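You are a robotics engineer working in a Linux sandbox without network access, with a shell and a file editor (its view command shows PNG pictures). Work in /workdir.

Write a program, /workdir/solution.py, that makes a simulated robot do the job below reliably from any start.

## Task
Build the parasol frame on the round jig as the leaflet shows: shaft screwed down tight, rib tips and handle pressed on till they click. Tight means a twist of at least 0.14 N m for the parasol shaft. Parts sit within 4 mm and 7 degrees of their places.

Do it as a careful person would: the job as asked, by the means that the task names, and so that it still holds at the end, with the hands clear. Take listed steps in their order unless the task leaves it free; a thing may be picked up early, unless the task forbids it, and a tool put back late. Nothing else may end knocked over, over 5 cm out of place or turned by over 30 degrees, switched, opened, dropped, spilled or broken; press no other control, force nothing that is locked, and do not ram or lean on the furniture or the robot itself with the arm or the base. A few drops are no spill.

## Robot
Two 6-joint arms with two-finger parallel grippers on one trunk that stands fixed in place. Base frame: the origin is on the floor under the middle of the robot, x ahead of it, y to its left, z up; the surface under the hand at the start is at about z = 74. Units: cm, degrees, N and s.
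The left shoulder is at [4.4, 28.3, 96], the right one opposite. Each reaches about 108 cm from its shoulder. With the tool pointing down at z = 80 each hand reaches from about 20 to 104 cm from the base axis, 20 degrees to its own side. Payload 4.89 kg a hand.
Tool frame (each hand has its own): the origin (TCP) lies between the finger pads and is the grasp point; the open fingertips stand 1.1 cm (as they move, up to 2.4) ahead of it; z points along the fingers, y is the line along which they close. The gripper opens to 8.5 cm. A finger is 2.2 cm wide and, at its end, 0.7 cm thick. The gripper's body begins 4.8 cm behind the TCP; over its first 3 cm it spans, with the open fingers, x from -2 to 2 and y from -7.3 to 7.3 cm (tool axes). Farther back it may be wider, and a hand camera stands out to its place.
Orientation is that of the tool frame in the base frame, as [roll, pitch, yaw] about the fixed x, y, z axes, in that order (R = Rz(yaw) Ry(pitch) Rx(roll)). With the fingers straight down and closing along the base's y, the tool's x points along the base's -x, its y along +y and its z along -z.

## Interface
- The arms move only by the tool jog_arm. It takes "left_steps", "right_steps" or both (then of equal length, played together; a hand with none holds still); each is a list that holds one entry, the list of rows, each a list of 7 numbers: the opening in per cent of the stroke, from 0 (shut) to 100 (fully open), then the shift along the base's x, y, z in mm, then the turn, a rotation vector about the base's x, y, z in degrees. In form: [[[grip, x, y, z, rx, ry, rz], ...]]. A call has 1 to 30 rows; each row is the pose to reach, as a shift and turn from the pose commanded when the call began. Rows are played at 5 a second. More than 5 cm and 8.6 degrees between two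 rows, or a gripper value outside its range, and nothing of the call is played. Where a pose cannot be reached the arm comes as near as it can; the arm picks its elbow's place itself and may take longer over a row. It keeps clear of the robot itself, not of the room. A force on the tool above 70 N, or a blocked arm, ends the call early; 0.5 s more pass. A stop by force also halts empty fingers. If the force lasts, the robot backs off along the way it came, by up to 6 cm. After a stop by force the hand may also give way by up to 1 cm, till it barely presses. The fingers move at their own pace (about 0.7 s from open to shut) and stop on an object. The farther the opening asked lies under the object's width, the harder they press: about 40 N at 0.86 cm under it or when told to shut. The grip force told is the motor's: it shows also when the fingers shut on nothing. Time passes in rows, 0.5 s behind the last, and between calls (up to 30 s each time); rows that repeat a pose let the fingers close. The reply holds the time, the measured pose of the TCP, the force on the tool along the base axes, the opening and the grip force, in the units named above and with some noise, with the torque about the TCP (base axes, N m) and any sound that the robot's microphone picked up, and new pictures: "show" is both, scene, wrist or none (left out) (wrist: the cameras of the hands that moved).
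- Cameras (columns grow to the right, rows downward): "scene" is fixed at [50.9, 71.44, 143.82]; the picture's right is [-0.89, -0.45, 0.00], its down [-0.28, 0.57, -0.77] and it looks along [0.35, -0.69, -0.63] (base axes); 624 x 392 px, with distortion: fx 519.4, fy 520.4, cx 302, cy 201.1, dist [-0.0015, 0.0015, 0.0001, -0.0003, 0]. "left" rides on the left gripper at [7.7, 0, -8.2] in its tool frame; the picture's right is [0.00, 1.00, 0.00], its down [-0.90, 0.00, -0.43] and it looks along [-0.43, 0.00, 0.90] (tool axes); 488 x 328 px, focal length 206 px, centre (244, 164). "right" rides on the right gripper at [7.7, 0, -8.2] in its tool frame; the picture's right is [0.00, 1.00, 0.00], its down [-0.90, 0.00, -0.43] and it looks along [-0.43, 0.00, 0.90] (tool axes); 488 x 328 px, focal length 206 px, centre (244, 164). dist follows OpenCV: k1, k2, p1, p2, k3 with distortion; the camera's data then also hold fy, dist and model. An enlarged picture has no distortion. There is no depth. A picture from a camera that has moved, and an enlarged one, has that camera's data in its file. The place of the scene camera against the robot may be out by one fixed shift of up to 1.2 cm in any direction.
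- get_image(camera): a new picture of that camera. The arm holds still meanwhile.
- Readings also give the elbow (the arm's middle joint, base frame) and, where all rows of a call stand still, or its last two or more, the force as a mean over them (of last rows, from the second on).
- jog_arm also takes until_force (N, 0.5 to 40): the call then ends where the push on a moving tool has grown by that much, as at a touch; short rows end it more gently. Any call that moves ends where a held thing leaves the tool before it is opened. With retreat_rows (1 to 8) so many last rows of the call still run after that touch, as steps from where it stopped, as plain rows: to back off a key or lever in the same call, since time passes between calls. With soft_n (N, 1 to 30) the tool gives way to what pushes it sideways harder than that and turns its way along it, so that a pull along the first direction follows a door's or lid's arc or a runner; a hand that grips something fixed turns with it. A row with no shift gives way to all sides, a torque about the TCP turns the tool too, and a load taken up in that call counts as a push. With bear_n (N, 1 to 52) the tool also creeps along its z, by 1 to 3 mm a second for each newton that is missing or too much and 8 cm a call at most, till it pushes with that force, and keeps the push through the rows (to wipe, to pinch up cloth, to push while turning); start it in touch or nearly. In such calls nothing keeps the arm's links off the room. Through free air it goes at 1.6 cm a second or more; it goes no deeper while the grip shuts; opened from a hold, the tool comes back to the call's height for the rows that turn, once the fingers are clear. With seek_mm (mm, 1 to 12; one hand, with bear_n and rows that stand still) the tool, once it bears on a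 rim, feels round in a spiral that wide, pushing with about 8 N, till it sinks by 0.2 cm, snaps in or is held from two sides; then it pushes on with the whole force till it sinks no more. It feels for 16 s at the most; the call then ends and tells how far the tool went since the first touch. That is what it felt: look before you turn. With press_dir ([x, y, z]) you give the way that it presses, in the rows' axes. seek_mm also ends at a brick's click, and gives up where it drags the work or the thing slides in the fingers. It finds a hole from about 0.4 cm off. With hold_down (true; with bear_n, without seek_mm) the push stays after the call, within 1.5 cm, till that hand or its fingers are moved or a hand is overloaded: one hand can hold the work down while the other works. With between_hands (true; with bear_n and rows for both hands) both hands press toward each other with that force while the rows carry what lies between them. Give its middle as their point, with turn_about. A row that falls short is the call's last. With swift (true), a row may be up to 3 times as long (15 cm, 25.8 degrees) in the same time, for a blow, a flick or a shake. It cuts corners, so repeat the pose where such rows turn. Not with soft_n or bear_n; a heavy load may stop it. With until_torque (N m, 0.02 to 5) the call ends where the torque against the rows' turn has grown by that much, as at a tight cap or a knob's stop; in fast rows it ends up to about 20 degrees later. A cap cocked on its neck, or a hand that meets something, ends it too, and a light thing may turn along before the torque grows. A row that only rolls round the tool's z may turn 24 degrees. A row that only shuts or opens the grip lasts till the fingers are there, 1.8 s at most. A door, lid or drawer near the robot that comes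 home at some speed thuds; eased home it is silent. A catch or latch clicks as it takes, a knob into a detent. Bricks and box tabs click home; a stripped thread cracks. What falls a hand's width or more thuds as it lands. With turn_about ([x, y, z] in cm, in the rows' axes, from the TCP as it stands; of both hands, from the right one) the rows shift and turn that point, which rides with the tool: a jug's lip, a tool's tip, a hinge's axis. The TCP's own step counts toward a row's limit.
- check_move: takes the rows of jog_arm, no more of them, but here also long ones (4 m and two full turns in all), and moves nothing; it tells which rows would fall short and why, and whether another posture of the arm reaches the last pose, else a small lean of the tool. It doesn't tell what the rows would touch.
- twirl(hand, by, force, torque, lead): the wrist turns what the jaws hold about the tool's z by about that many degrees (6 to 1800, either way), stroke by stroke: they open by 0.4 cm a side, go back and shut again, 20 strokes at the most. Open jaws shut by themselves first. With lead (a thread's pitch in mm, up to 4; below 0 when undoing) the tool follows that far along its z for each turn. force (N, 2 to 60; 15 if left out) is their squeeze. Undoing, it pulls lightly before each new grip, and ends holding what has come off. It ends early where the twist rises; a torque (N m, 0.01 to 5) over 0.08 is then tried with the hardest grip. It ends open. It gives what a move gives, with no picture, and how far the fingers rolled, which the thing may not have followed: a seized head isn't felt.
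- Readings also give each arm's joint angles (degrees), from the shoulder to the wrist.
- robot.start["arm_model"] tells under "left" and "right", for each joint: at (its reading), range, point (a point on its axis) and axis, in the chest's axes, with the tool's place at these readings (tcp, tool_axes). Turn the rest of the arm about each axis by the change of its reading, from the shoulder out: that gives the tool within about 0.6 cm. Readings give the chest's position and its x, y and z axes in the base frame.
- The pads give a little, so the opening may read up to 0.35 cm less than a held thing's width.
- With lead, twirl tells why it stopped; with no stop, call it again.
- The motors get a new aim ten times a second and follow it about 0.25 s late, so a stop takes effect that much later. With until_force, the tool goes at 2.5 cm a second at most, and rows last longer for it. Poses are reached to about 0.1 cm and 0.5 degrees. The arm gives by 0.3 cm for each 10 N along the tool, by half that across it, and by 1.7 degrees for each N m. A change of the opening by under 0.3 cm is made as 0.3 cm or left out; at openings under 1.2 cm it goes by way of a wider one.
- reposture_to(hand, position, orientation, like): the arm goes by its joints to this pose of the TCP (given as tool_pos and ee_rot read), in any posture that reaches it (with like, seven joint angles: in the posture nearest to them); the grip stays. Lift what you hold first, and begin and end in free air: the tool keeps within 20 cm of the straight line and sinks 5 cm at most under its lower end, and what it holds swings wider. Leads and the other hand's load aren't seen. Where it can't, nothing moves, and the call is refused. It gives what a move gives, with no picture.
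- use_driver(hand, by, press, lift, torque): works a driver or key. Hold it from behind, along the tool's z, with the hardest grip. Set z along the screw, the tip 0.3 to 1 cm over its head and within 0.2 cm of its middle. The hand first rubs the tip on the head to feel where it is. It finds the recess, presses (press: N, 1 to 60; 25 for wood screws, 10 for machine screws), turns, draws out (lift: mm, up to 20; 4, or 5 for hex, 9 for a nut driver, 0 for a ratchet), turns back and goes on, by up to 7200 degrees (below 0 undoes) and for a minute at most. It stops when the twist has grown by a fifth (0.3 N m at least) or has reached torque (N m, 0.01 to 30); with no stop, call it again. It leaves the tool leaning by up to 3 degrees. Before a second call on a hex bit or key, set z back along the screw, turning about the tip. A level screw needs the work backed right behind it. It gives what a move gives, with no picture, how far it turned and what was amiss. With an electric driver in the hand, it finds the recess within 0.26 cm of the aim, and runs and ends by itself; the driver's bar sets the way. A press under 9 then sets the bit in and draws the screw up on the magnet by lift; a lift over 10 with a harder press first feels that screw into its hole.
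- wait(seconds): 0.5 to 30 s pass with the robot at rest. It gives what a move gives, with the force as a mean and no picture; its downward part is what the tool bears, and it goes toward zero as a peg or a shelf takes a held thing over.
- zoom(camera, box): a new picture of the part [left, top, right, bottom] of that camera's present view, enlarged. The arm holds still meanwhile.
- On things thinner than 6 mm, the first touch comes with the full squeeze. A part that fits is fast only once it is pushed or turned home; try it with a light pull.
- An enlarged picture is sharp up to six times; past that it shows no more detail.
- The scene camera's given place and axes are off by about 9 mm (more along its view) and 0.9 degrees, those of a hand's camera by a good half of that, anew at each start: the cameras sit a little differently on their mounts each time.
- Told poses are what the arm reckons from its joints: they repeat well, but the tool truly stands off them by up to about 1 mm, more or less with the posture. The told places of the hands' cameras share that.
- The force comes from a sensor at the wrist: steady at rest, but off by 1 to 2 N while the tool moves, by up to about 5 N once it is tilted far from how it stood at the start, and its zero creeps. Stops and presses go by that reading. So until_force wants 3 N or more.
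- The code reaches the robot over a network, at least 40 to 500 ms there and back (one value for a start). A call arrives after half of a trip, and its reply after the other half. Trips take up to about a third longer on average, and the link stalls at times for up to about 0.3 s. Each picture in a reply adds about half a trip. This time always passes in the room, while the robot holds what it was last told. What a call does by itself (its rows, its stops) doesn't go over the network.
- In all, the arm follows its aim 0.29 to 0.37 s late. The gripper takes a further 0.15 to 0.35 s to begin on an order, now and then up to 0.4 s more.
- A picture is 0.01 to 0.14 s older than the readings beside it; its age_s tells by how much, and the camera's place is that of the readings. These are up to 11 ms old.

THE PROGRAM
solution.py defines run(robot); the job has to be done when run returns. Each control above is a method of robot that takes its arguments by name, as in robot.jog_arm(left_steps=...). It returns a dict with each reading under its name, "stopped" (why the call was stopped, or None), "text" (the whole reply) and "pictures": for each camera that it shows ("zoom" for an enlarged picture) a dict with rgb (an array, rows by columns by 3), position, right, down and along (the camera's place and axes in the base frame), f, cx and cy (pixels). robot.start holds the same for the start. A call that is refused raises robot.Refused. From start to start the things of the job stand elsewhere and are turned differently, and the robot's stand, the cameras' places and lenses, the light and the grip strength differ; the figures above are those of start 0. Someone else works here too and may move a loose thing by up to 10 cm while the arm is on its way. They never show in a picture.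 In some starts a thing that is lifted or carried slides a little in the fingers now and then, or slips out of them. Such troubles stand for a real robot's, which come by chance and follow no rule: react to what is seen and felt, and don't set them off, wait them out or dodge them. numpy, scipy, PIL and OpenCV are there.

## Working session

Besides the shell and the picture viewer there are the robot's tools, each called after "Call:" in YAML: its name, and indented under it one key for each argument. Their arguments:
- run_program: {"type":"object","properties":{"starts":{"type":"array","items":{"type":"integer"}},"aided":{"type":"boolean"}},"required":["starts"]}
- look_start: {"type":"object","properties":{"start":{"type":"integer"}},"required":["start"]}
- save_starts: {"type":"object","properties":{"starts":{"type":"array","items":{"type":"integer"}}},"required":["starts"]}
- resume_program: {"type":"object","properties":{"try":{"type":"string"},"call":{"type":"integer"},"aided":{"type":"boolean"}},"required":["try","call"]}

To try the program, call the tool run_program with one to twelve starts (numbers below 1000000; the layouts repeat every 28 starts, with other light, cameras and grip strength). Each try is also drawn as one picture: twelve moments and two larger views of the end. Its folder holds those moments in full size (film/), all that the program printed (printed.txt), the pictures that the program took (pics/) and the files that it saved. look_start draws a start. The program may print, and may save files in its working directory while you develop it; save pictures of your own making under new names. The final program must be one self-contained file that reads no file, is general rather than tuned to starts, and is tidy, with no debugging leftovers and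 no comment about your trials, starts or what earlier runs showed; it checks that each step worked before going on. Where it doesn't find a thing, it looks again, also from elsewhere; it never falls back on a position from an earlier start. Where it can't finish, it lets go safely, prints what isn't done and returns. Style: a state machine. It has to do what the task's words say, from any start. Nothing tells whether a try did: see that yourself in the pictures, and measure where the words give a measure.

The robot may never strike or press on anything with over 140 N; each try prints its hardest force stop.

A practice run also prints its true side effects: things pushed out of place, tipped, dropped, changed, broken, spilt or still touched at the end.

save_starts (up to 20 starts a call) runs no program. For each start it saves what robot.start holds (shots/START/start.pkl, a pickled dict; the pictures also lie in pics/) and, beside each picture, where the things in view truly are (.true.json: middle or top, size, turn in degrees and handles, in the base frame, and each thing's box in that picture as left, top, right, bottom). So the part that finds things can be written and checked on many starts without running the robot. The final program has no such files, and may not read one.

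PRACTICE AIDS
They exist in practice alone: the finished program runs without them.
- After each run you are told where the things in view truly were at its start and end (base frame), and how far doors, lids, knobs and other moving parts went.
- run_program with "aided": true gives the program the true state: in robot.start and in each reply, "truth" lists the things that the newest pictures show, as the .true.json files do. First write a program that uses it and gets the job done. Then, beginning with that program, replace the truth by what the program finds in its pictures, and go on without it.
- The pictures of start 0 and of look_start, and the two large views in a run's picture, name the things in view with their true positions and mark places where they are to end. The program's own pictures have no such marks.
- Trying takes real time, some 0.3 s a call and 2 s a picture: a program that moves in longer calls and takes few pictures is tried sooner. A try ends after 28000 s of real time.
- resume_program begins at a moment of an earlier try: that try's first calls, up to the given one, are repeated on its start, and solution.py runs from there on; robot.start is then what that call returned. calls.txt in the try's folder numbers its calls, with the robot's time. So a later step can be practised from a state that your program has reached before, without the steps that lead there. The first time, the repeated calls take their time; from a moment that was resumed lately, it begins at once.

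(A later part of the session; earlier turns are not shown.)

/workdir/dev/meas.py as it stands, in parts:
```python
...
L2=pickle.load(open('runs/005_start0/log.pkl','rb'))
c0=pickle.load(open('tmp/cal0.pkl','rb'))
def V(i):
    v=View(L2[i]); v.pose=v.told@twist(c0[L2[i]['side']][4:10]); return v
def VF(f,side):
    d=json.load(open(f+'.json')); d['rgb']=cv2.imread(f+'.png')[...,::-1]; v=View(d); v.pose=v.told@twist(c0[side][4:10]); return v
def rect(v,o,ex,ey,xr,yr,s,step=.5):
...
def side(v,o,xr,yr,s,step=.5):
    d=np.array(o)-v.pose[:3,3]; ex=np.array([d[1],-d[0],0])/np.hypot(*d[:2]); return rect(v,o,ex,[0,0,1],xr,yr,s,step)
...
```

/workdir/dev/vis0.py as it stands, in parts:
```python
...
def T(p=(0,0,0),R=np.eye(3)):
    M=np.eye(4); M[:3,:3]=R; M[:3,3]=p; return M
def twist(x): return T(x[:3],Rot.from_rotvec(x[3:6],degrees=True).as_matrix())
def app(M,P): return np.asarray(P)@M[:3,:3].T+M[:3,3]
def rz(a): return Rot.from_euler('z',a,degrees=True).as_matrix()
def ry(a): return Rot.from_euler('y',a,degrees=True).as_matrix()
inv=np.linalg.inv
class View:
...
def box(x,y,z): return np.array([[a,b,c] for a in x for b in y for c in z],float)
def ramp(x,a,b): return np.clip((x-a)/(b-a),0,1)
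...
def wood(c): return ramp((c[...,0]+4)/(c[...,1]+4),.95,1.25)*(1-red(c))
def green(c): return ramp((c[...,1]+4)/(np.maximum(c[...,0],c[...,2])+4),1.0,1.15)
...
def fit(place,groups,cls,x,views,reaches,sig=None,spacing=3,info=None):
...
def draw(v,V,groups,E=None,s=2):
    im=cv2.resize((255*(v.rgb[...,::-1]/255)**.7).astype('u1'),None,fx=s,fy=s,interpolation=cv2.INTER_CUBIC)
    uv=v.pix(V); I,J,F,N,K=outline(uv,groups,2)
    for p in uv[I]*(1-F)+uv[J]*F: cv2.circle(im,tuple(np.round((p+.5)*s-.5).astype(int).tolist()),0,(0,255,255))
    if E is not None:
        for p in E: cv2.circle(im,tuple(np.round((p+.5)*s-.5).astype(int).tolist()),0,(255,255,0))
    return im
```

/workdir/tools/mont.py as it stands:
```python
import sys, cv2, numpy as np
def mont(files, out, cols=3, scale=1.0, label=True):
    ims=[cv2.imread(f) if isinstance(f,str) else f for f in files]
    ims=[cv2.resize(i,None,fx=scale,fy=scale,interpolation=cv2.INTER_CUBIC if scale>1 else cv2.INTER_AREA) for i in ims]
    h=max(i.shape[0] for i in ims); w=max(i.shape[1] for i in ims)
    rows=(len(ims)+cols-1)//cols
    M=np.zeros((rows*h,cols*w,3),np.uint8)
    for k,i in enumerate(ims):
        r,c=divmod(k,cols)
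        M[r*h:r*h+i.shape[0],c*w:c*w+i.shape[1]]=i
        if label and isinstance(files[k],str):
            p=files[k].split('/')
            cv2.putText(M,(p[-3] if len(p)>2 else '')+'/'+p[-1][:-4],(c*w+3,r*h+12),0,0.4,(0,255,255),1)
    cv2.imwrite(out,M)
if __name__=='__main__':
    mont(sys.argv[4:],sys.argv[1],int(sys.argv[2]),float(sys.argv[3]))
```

View /workdir/tmp/m.png

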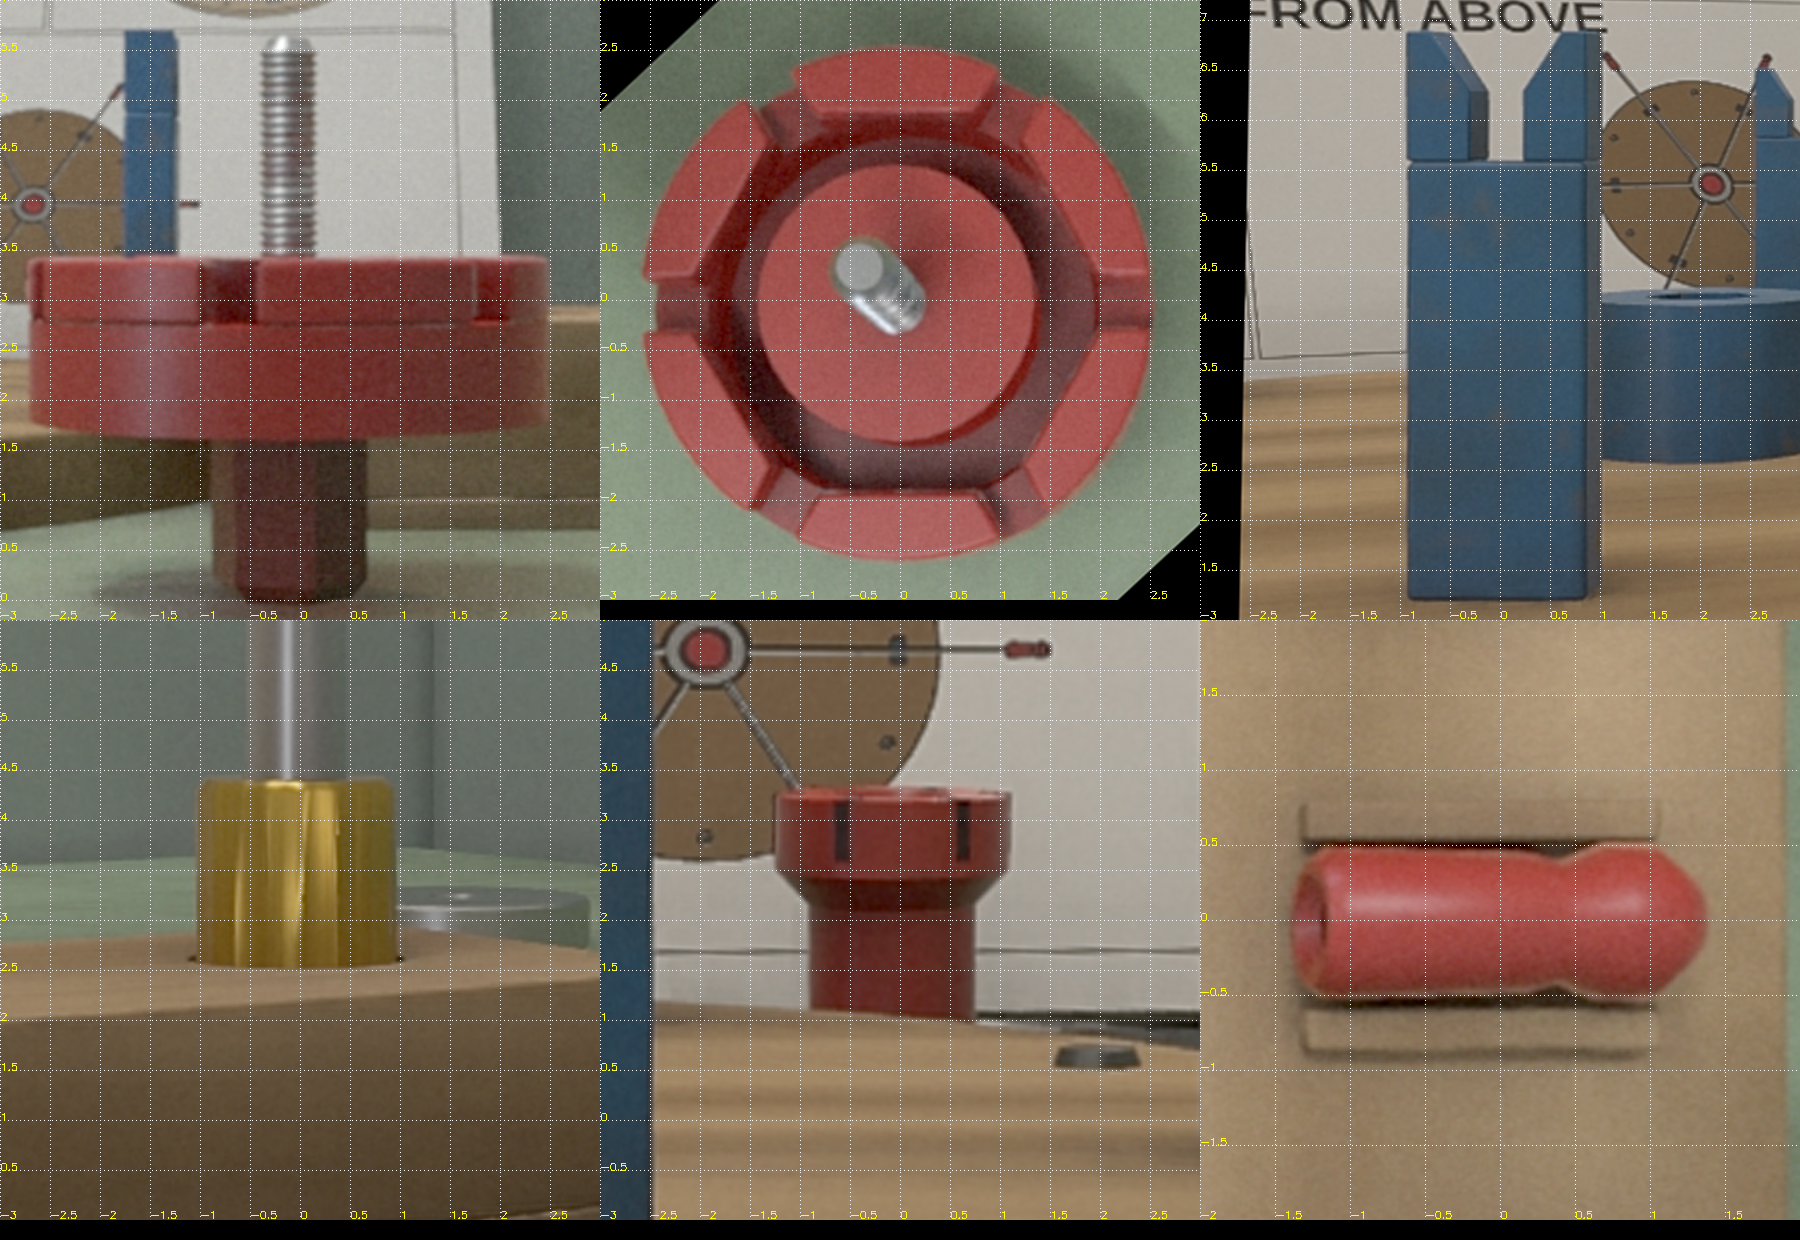

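View /workdir/tmp/m2.png

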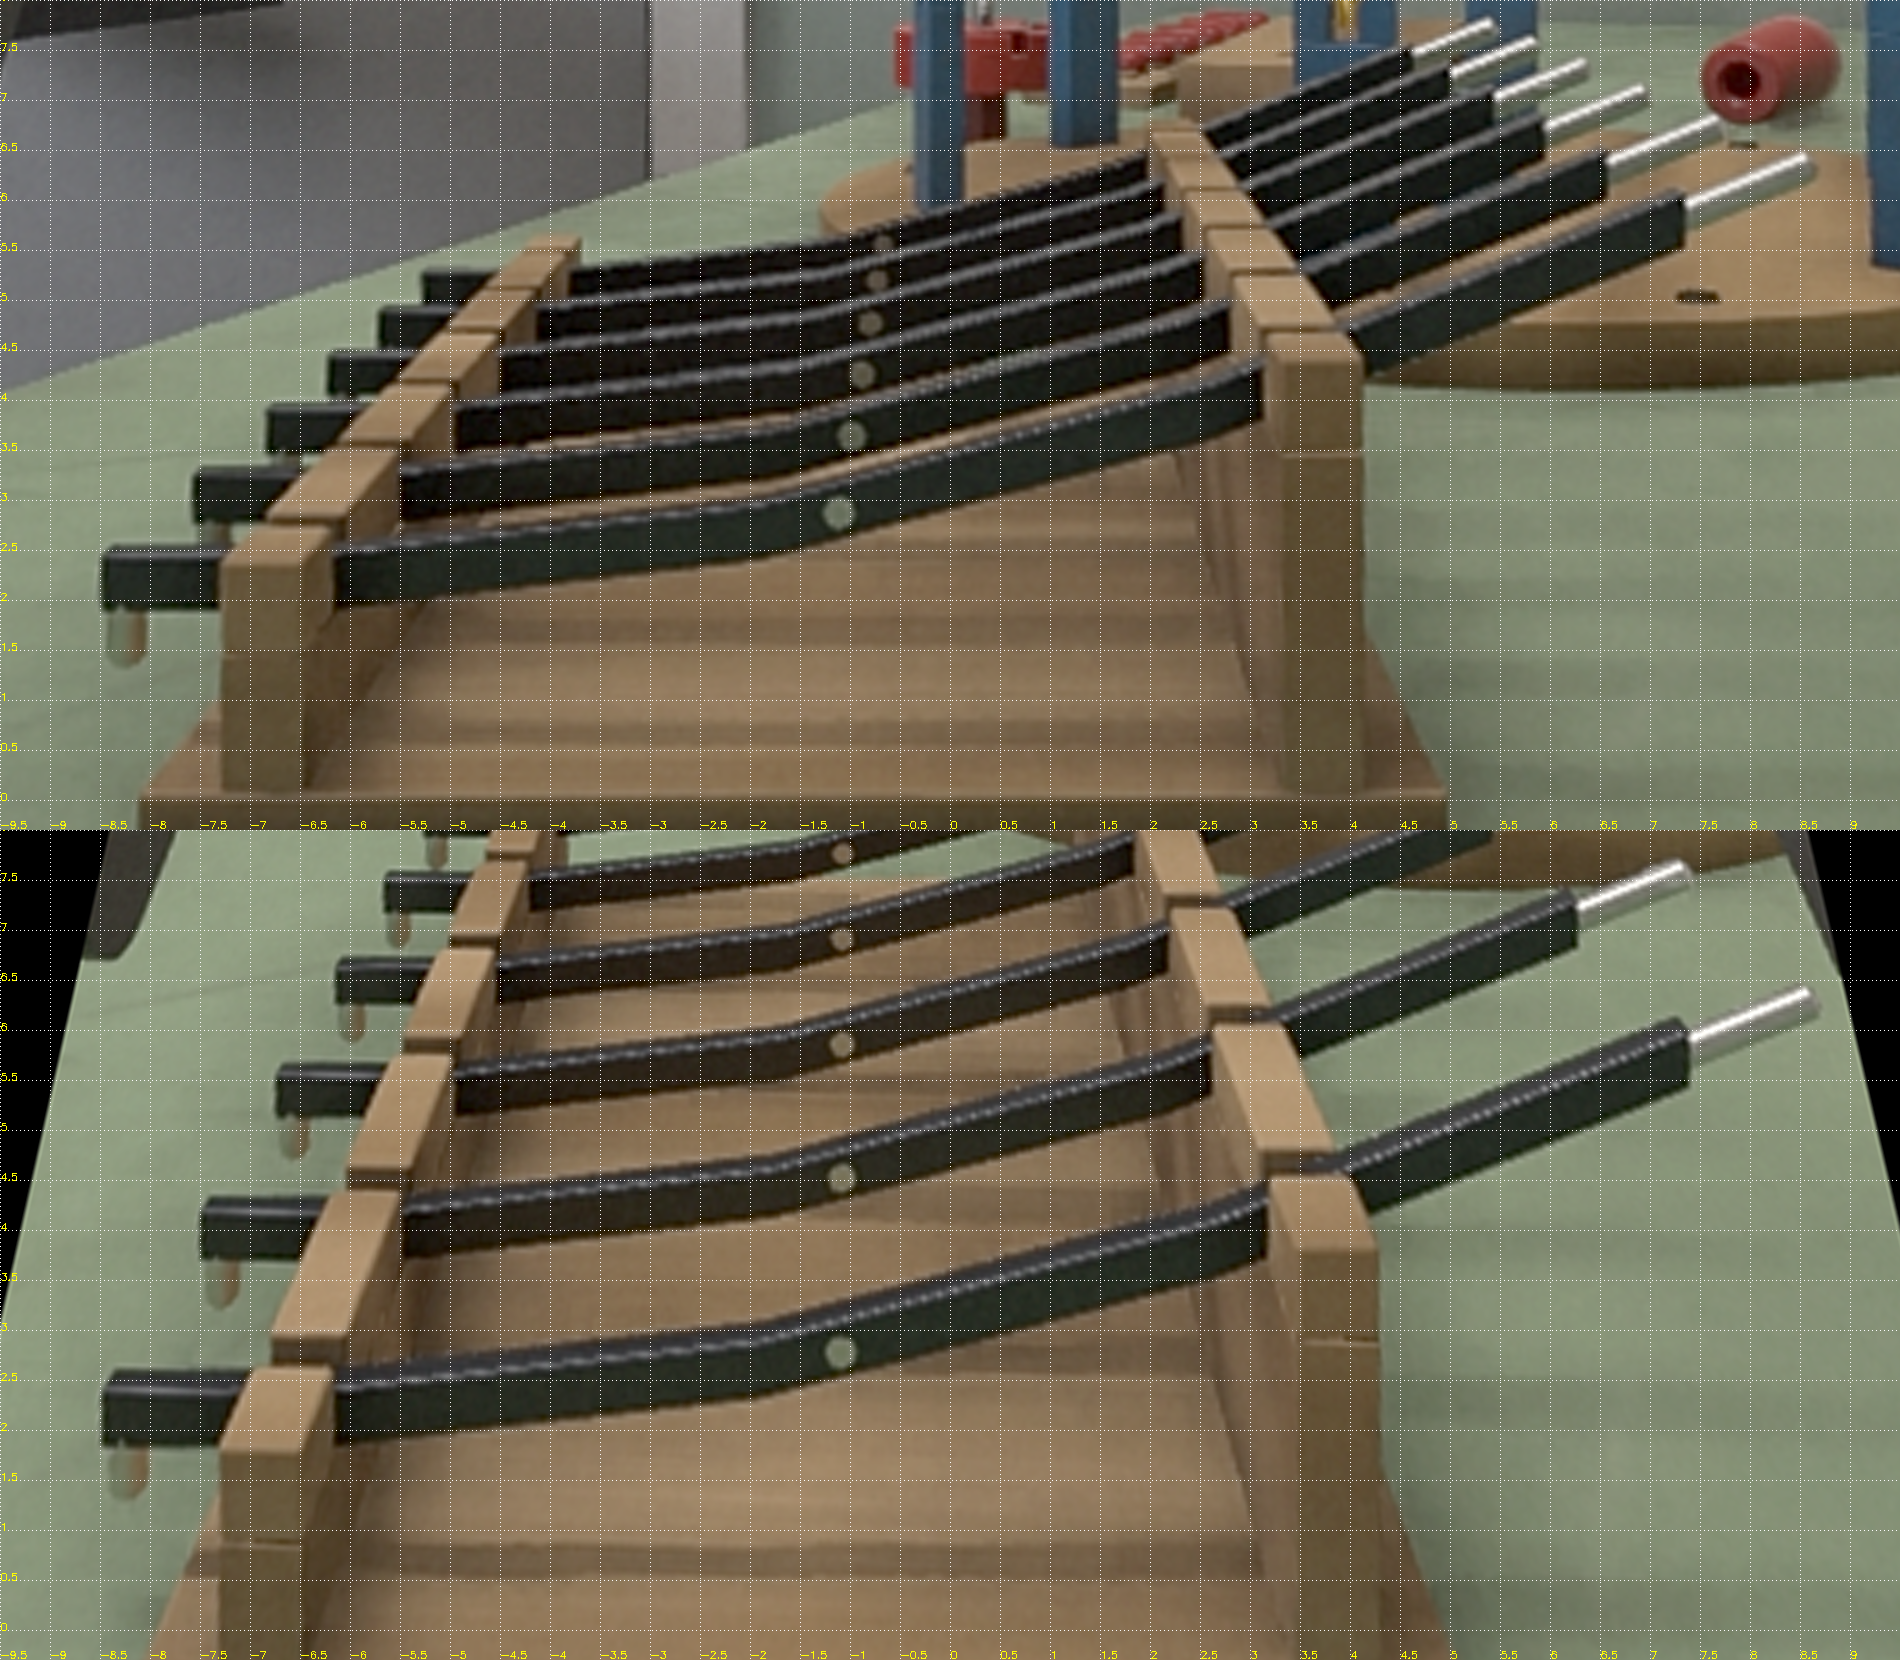

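```bash
cd /workdir; cat > dev/meas2.py <<'E'
import sys; sys.path[:0]=['dev','tools']
from meas import *
X,Y,Z=np.eye(3)
mont([rect(V(56),[87.5,-26,75.4],X,Y,(-4.5,4.5),(-4.5,4.5),66),rect(V(66),[87.5,-26,75.4],X,Y,(-4.5,4.5),(-4.5,4.5),66),rect(V(65),[97.6,-43.8,74.9],X,Y,(-3,3),(-3,3),100),
  rect(V(54),[94.3,-7.9,77.2],X,Y,(-3,3),(-3,3),100),rect(V(63),[68.2,-32,74.8],rz(3)[:,0],rz(3)[:,1],(-12,12),(-12,12),25,1),rect(V(63),[75.8,-25.2,76.7],X,Y,(-10,10),(-6,14),30,1)],'tmp/m.png',3)
def hand(i,xr,yr,s,step=1):
    r=L2[i]['read']; return side(V(i),r['right_tool_pos'],xr,yr,s,step)
mont([hand(1,(-9,11),(-3,22),30),hand(3,(-10,10),(-3,22),30),hand(13,(-10,10),(-3,22),30),hand(10,(-7,7),(-3,9),43),hand(4,(-8,6),(-3,9),43),hand(0,(-15,30),(-3,40),13,2)],'tmp/m2.png',3)
E
python3 dev/meas2.py
```

```text
(no output)
```

View /workdir/tmp/m.png

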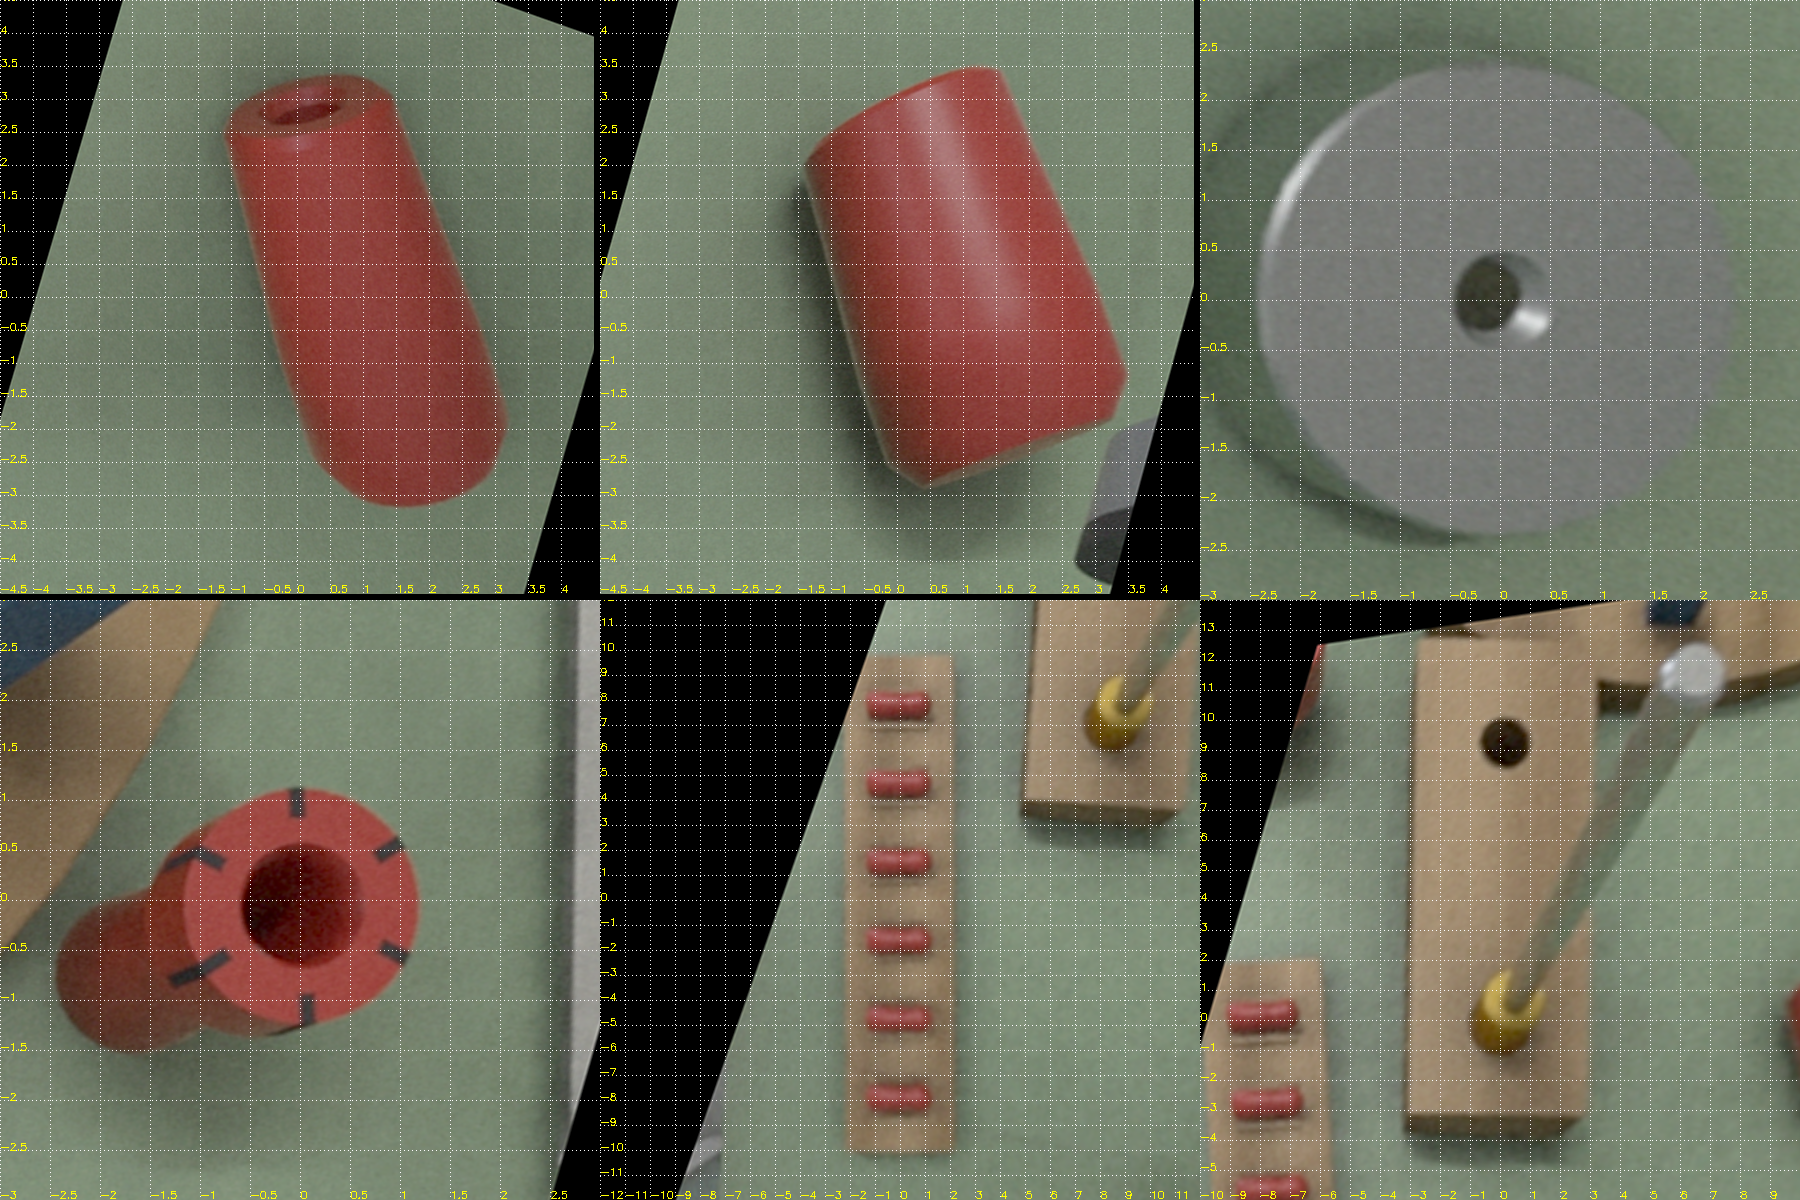

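View /workdir/tmp/m2.png

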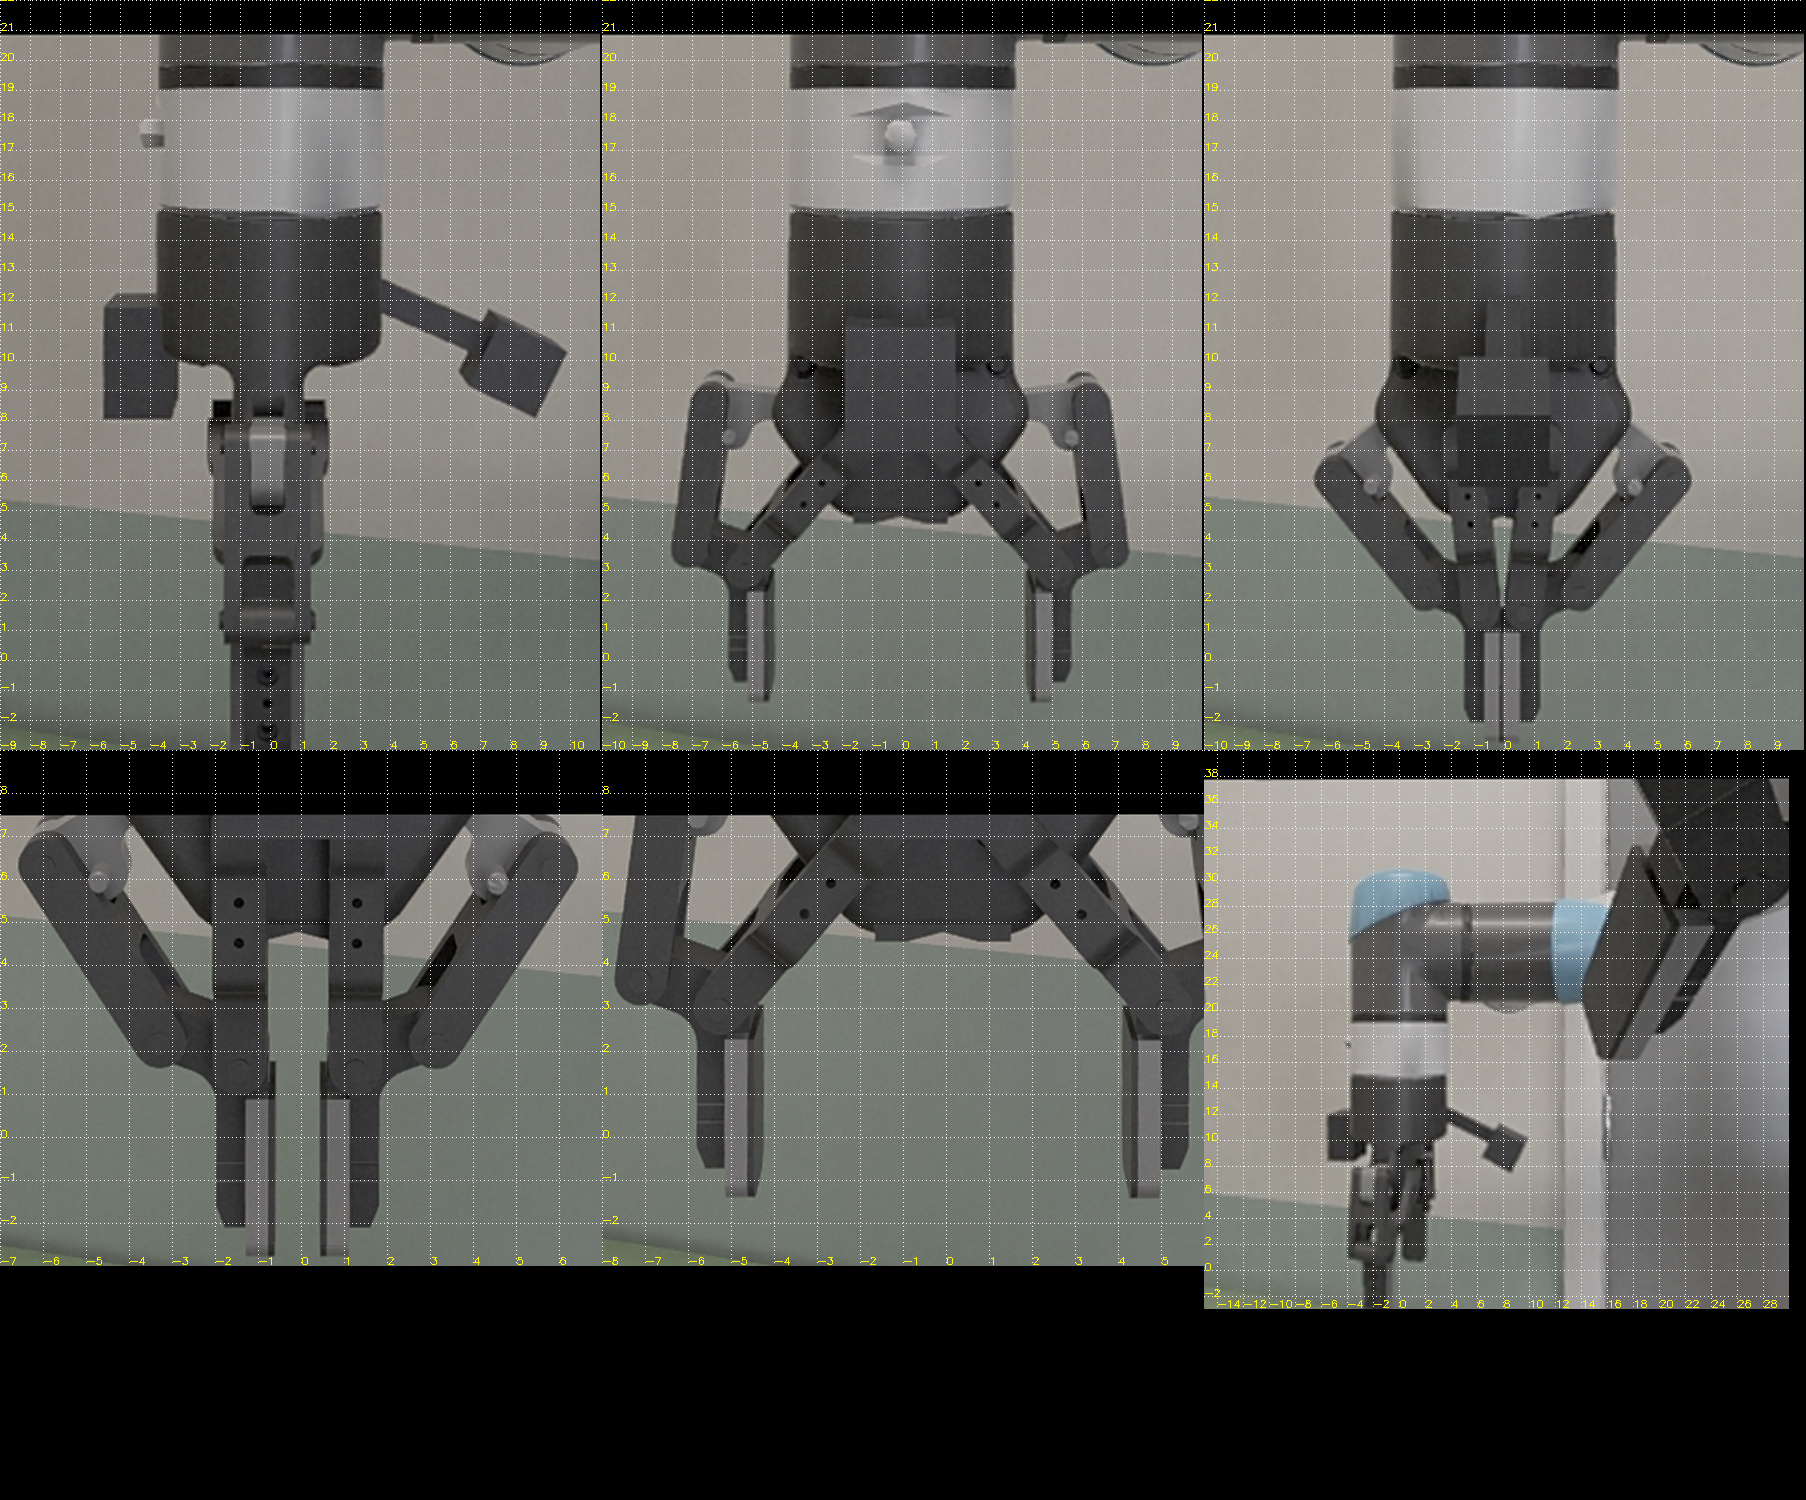

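```bash
cd /workdir; cat > dev/meas3.py <<'E'
import sys; sys.path[:0]=['dev','tools']
from meas import *
X,Y,Z=np.eye(3)
L=pickle.load(open('runs/004_start0/log.pkl','rb'))
vs=[]
for l in L[::2]+[L2[i] for i in(0,30,40,53)]:
    v=View(l); v.pose=v.told@twist(c0[l['side']][4:10]); vs.append(v)
def white(c): return (1-green(c))*(1-wood(c)*ramp((c[...,0]+4)/(c[...,2]+4),1.3,1.5))*ramp(c.min(-1),50,80)
G=[np.arange(8)]
def board(x): return app(T([x[0],x[1],x[2]],rz(x[3])@ry(x[4])),box((0,.3),(-x[5]/2,x[5]/2),(0,x[6])))
pl=lambda x,v:app(inv(v.pose),board(x))
vs=[v for v in vs if pl([98.5,2.5,74.3,-1,30,42,30],v)[:,2].min()>2]
info={}
x=fit(pl,[G],[(white,green)],[98.5,2.5,74.3,-1,30,42,30],vs,[14,8,4,2],info=info,sig=np.array([9,9,9,9,30,9,9]));print(x)
# arm geometry from a scene picture
p=pickle.load(open('shots/11/start.pkl','rb')); v=View(p['pictures']['scene']); m=p['arm_model']['left']; P=np.array(m['point'])+[0,0,96]; n=np.array(m['axis'][1]); r=np.cross(n,Z)
mont([draw(vs[-3],pl(x,vs[-3]),G,s=1.2),draw(vs[-2],pl(x,vs[-2]),G,s=1.2),rect(v,P[4],n,-r,(-20,10),(-15,15),20,2),rect(V(63),[0,0,74],-Y,X,(20,70),(55,105),12,2),
 rect(VF('runs/003_start0/pics/011_zoom','right'),[66.8,-30.55,74],-Y,Z,(-2,2),(-.5,2.5),150,.25),rect(V(29),[66.8,-30.55,74],-Y,Z,(-2,2),(-.5,2.5),150,.25)],'tmp/m.png',3)
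E
python3 dev/meas3.py
```

```text
[99.055  3.956 74.589 -0.958 29.826 41.912 21.066]
```

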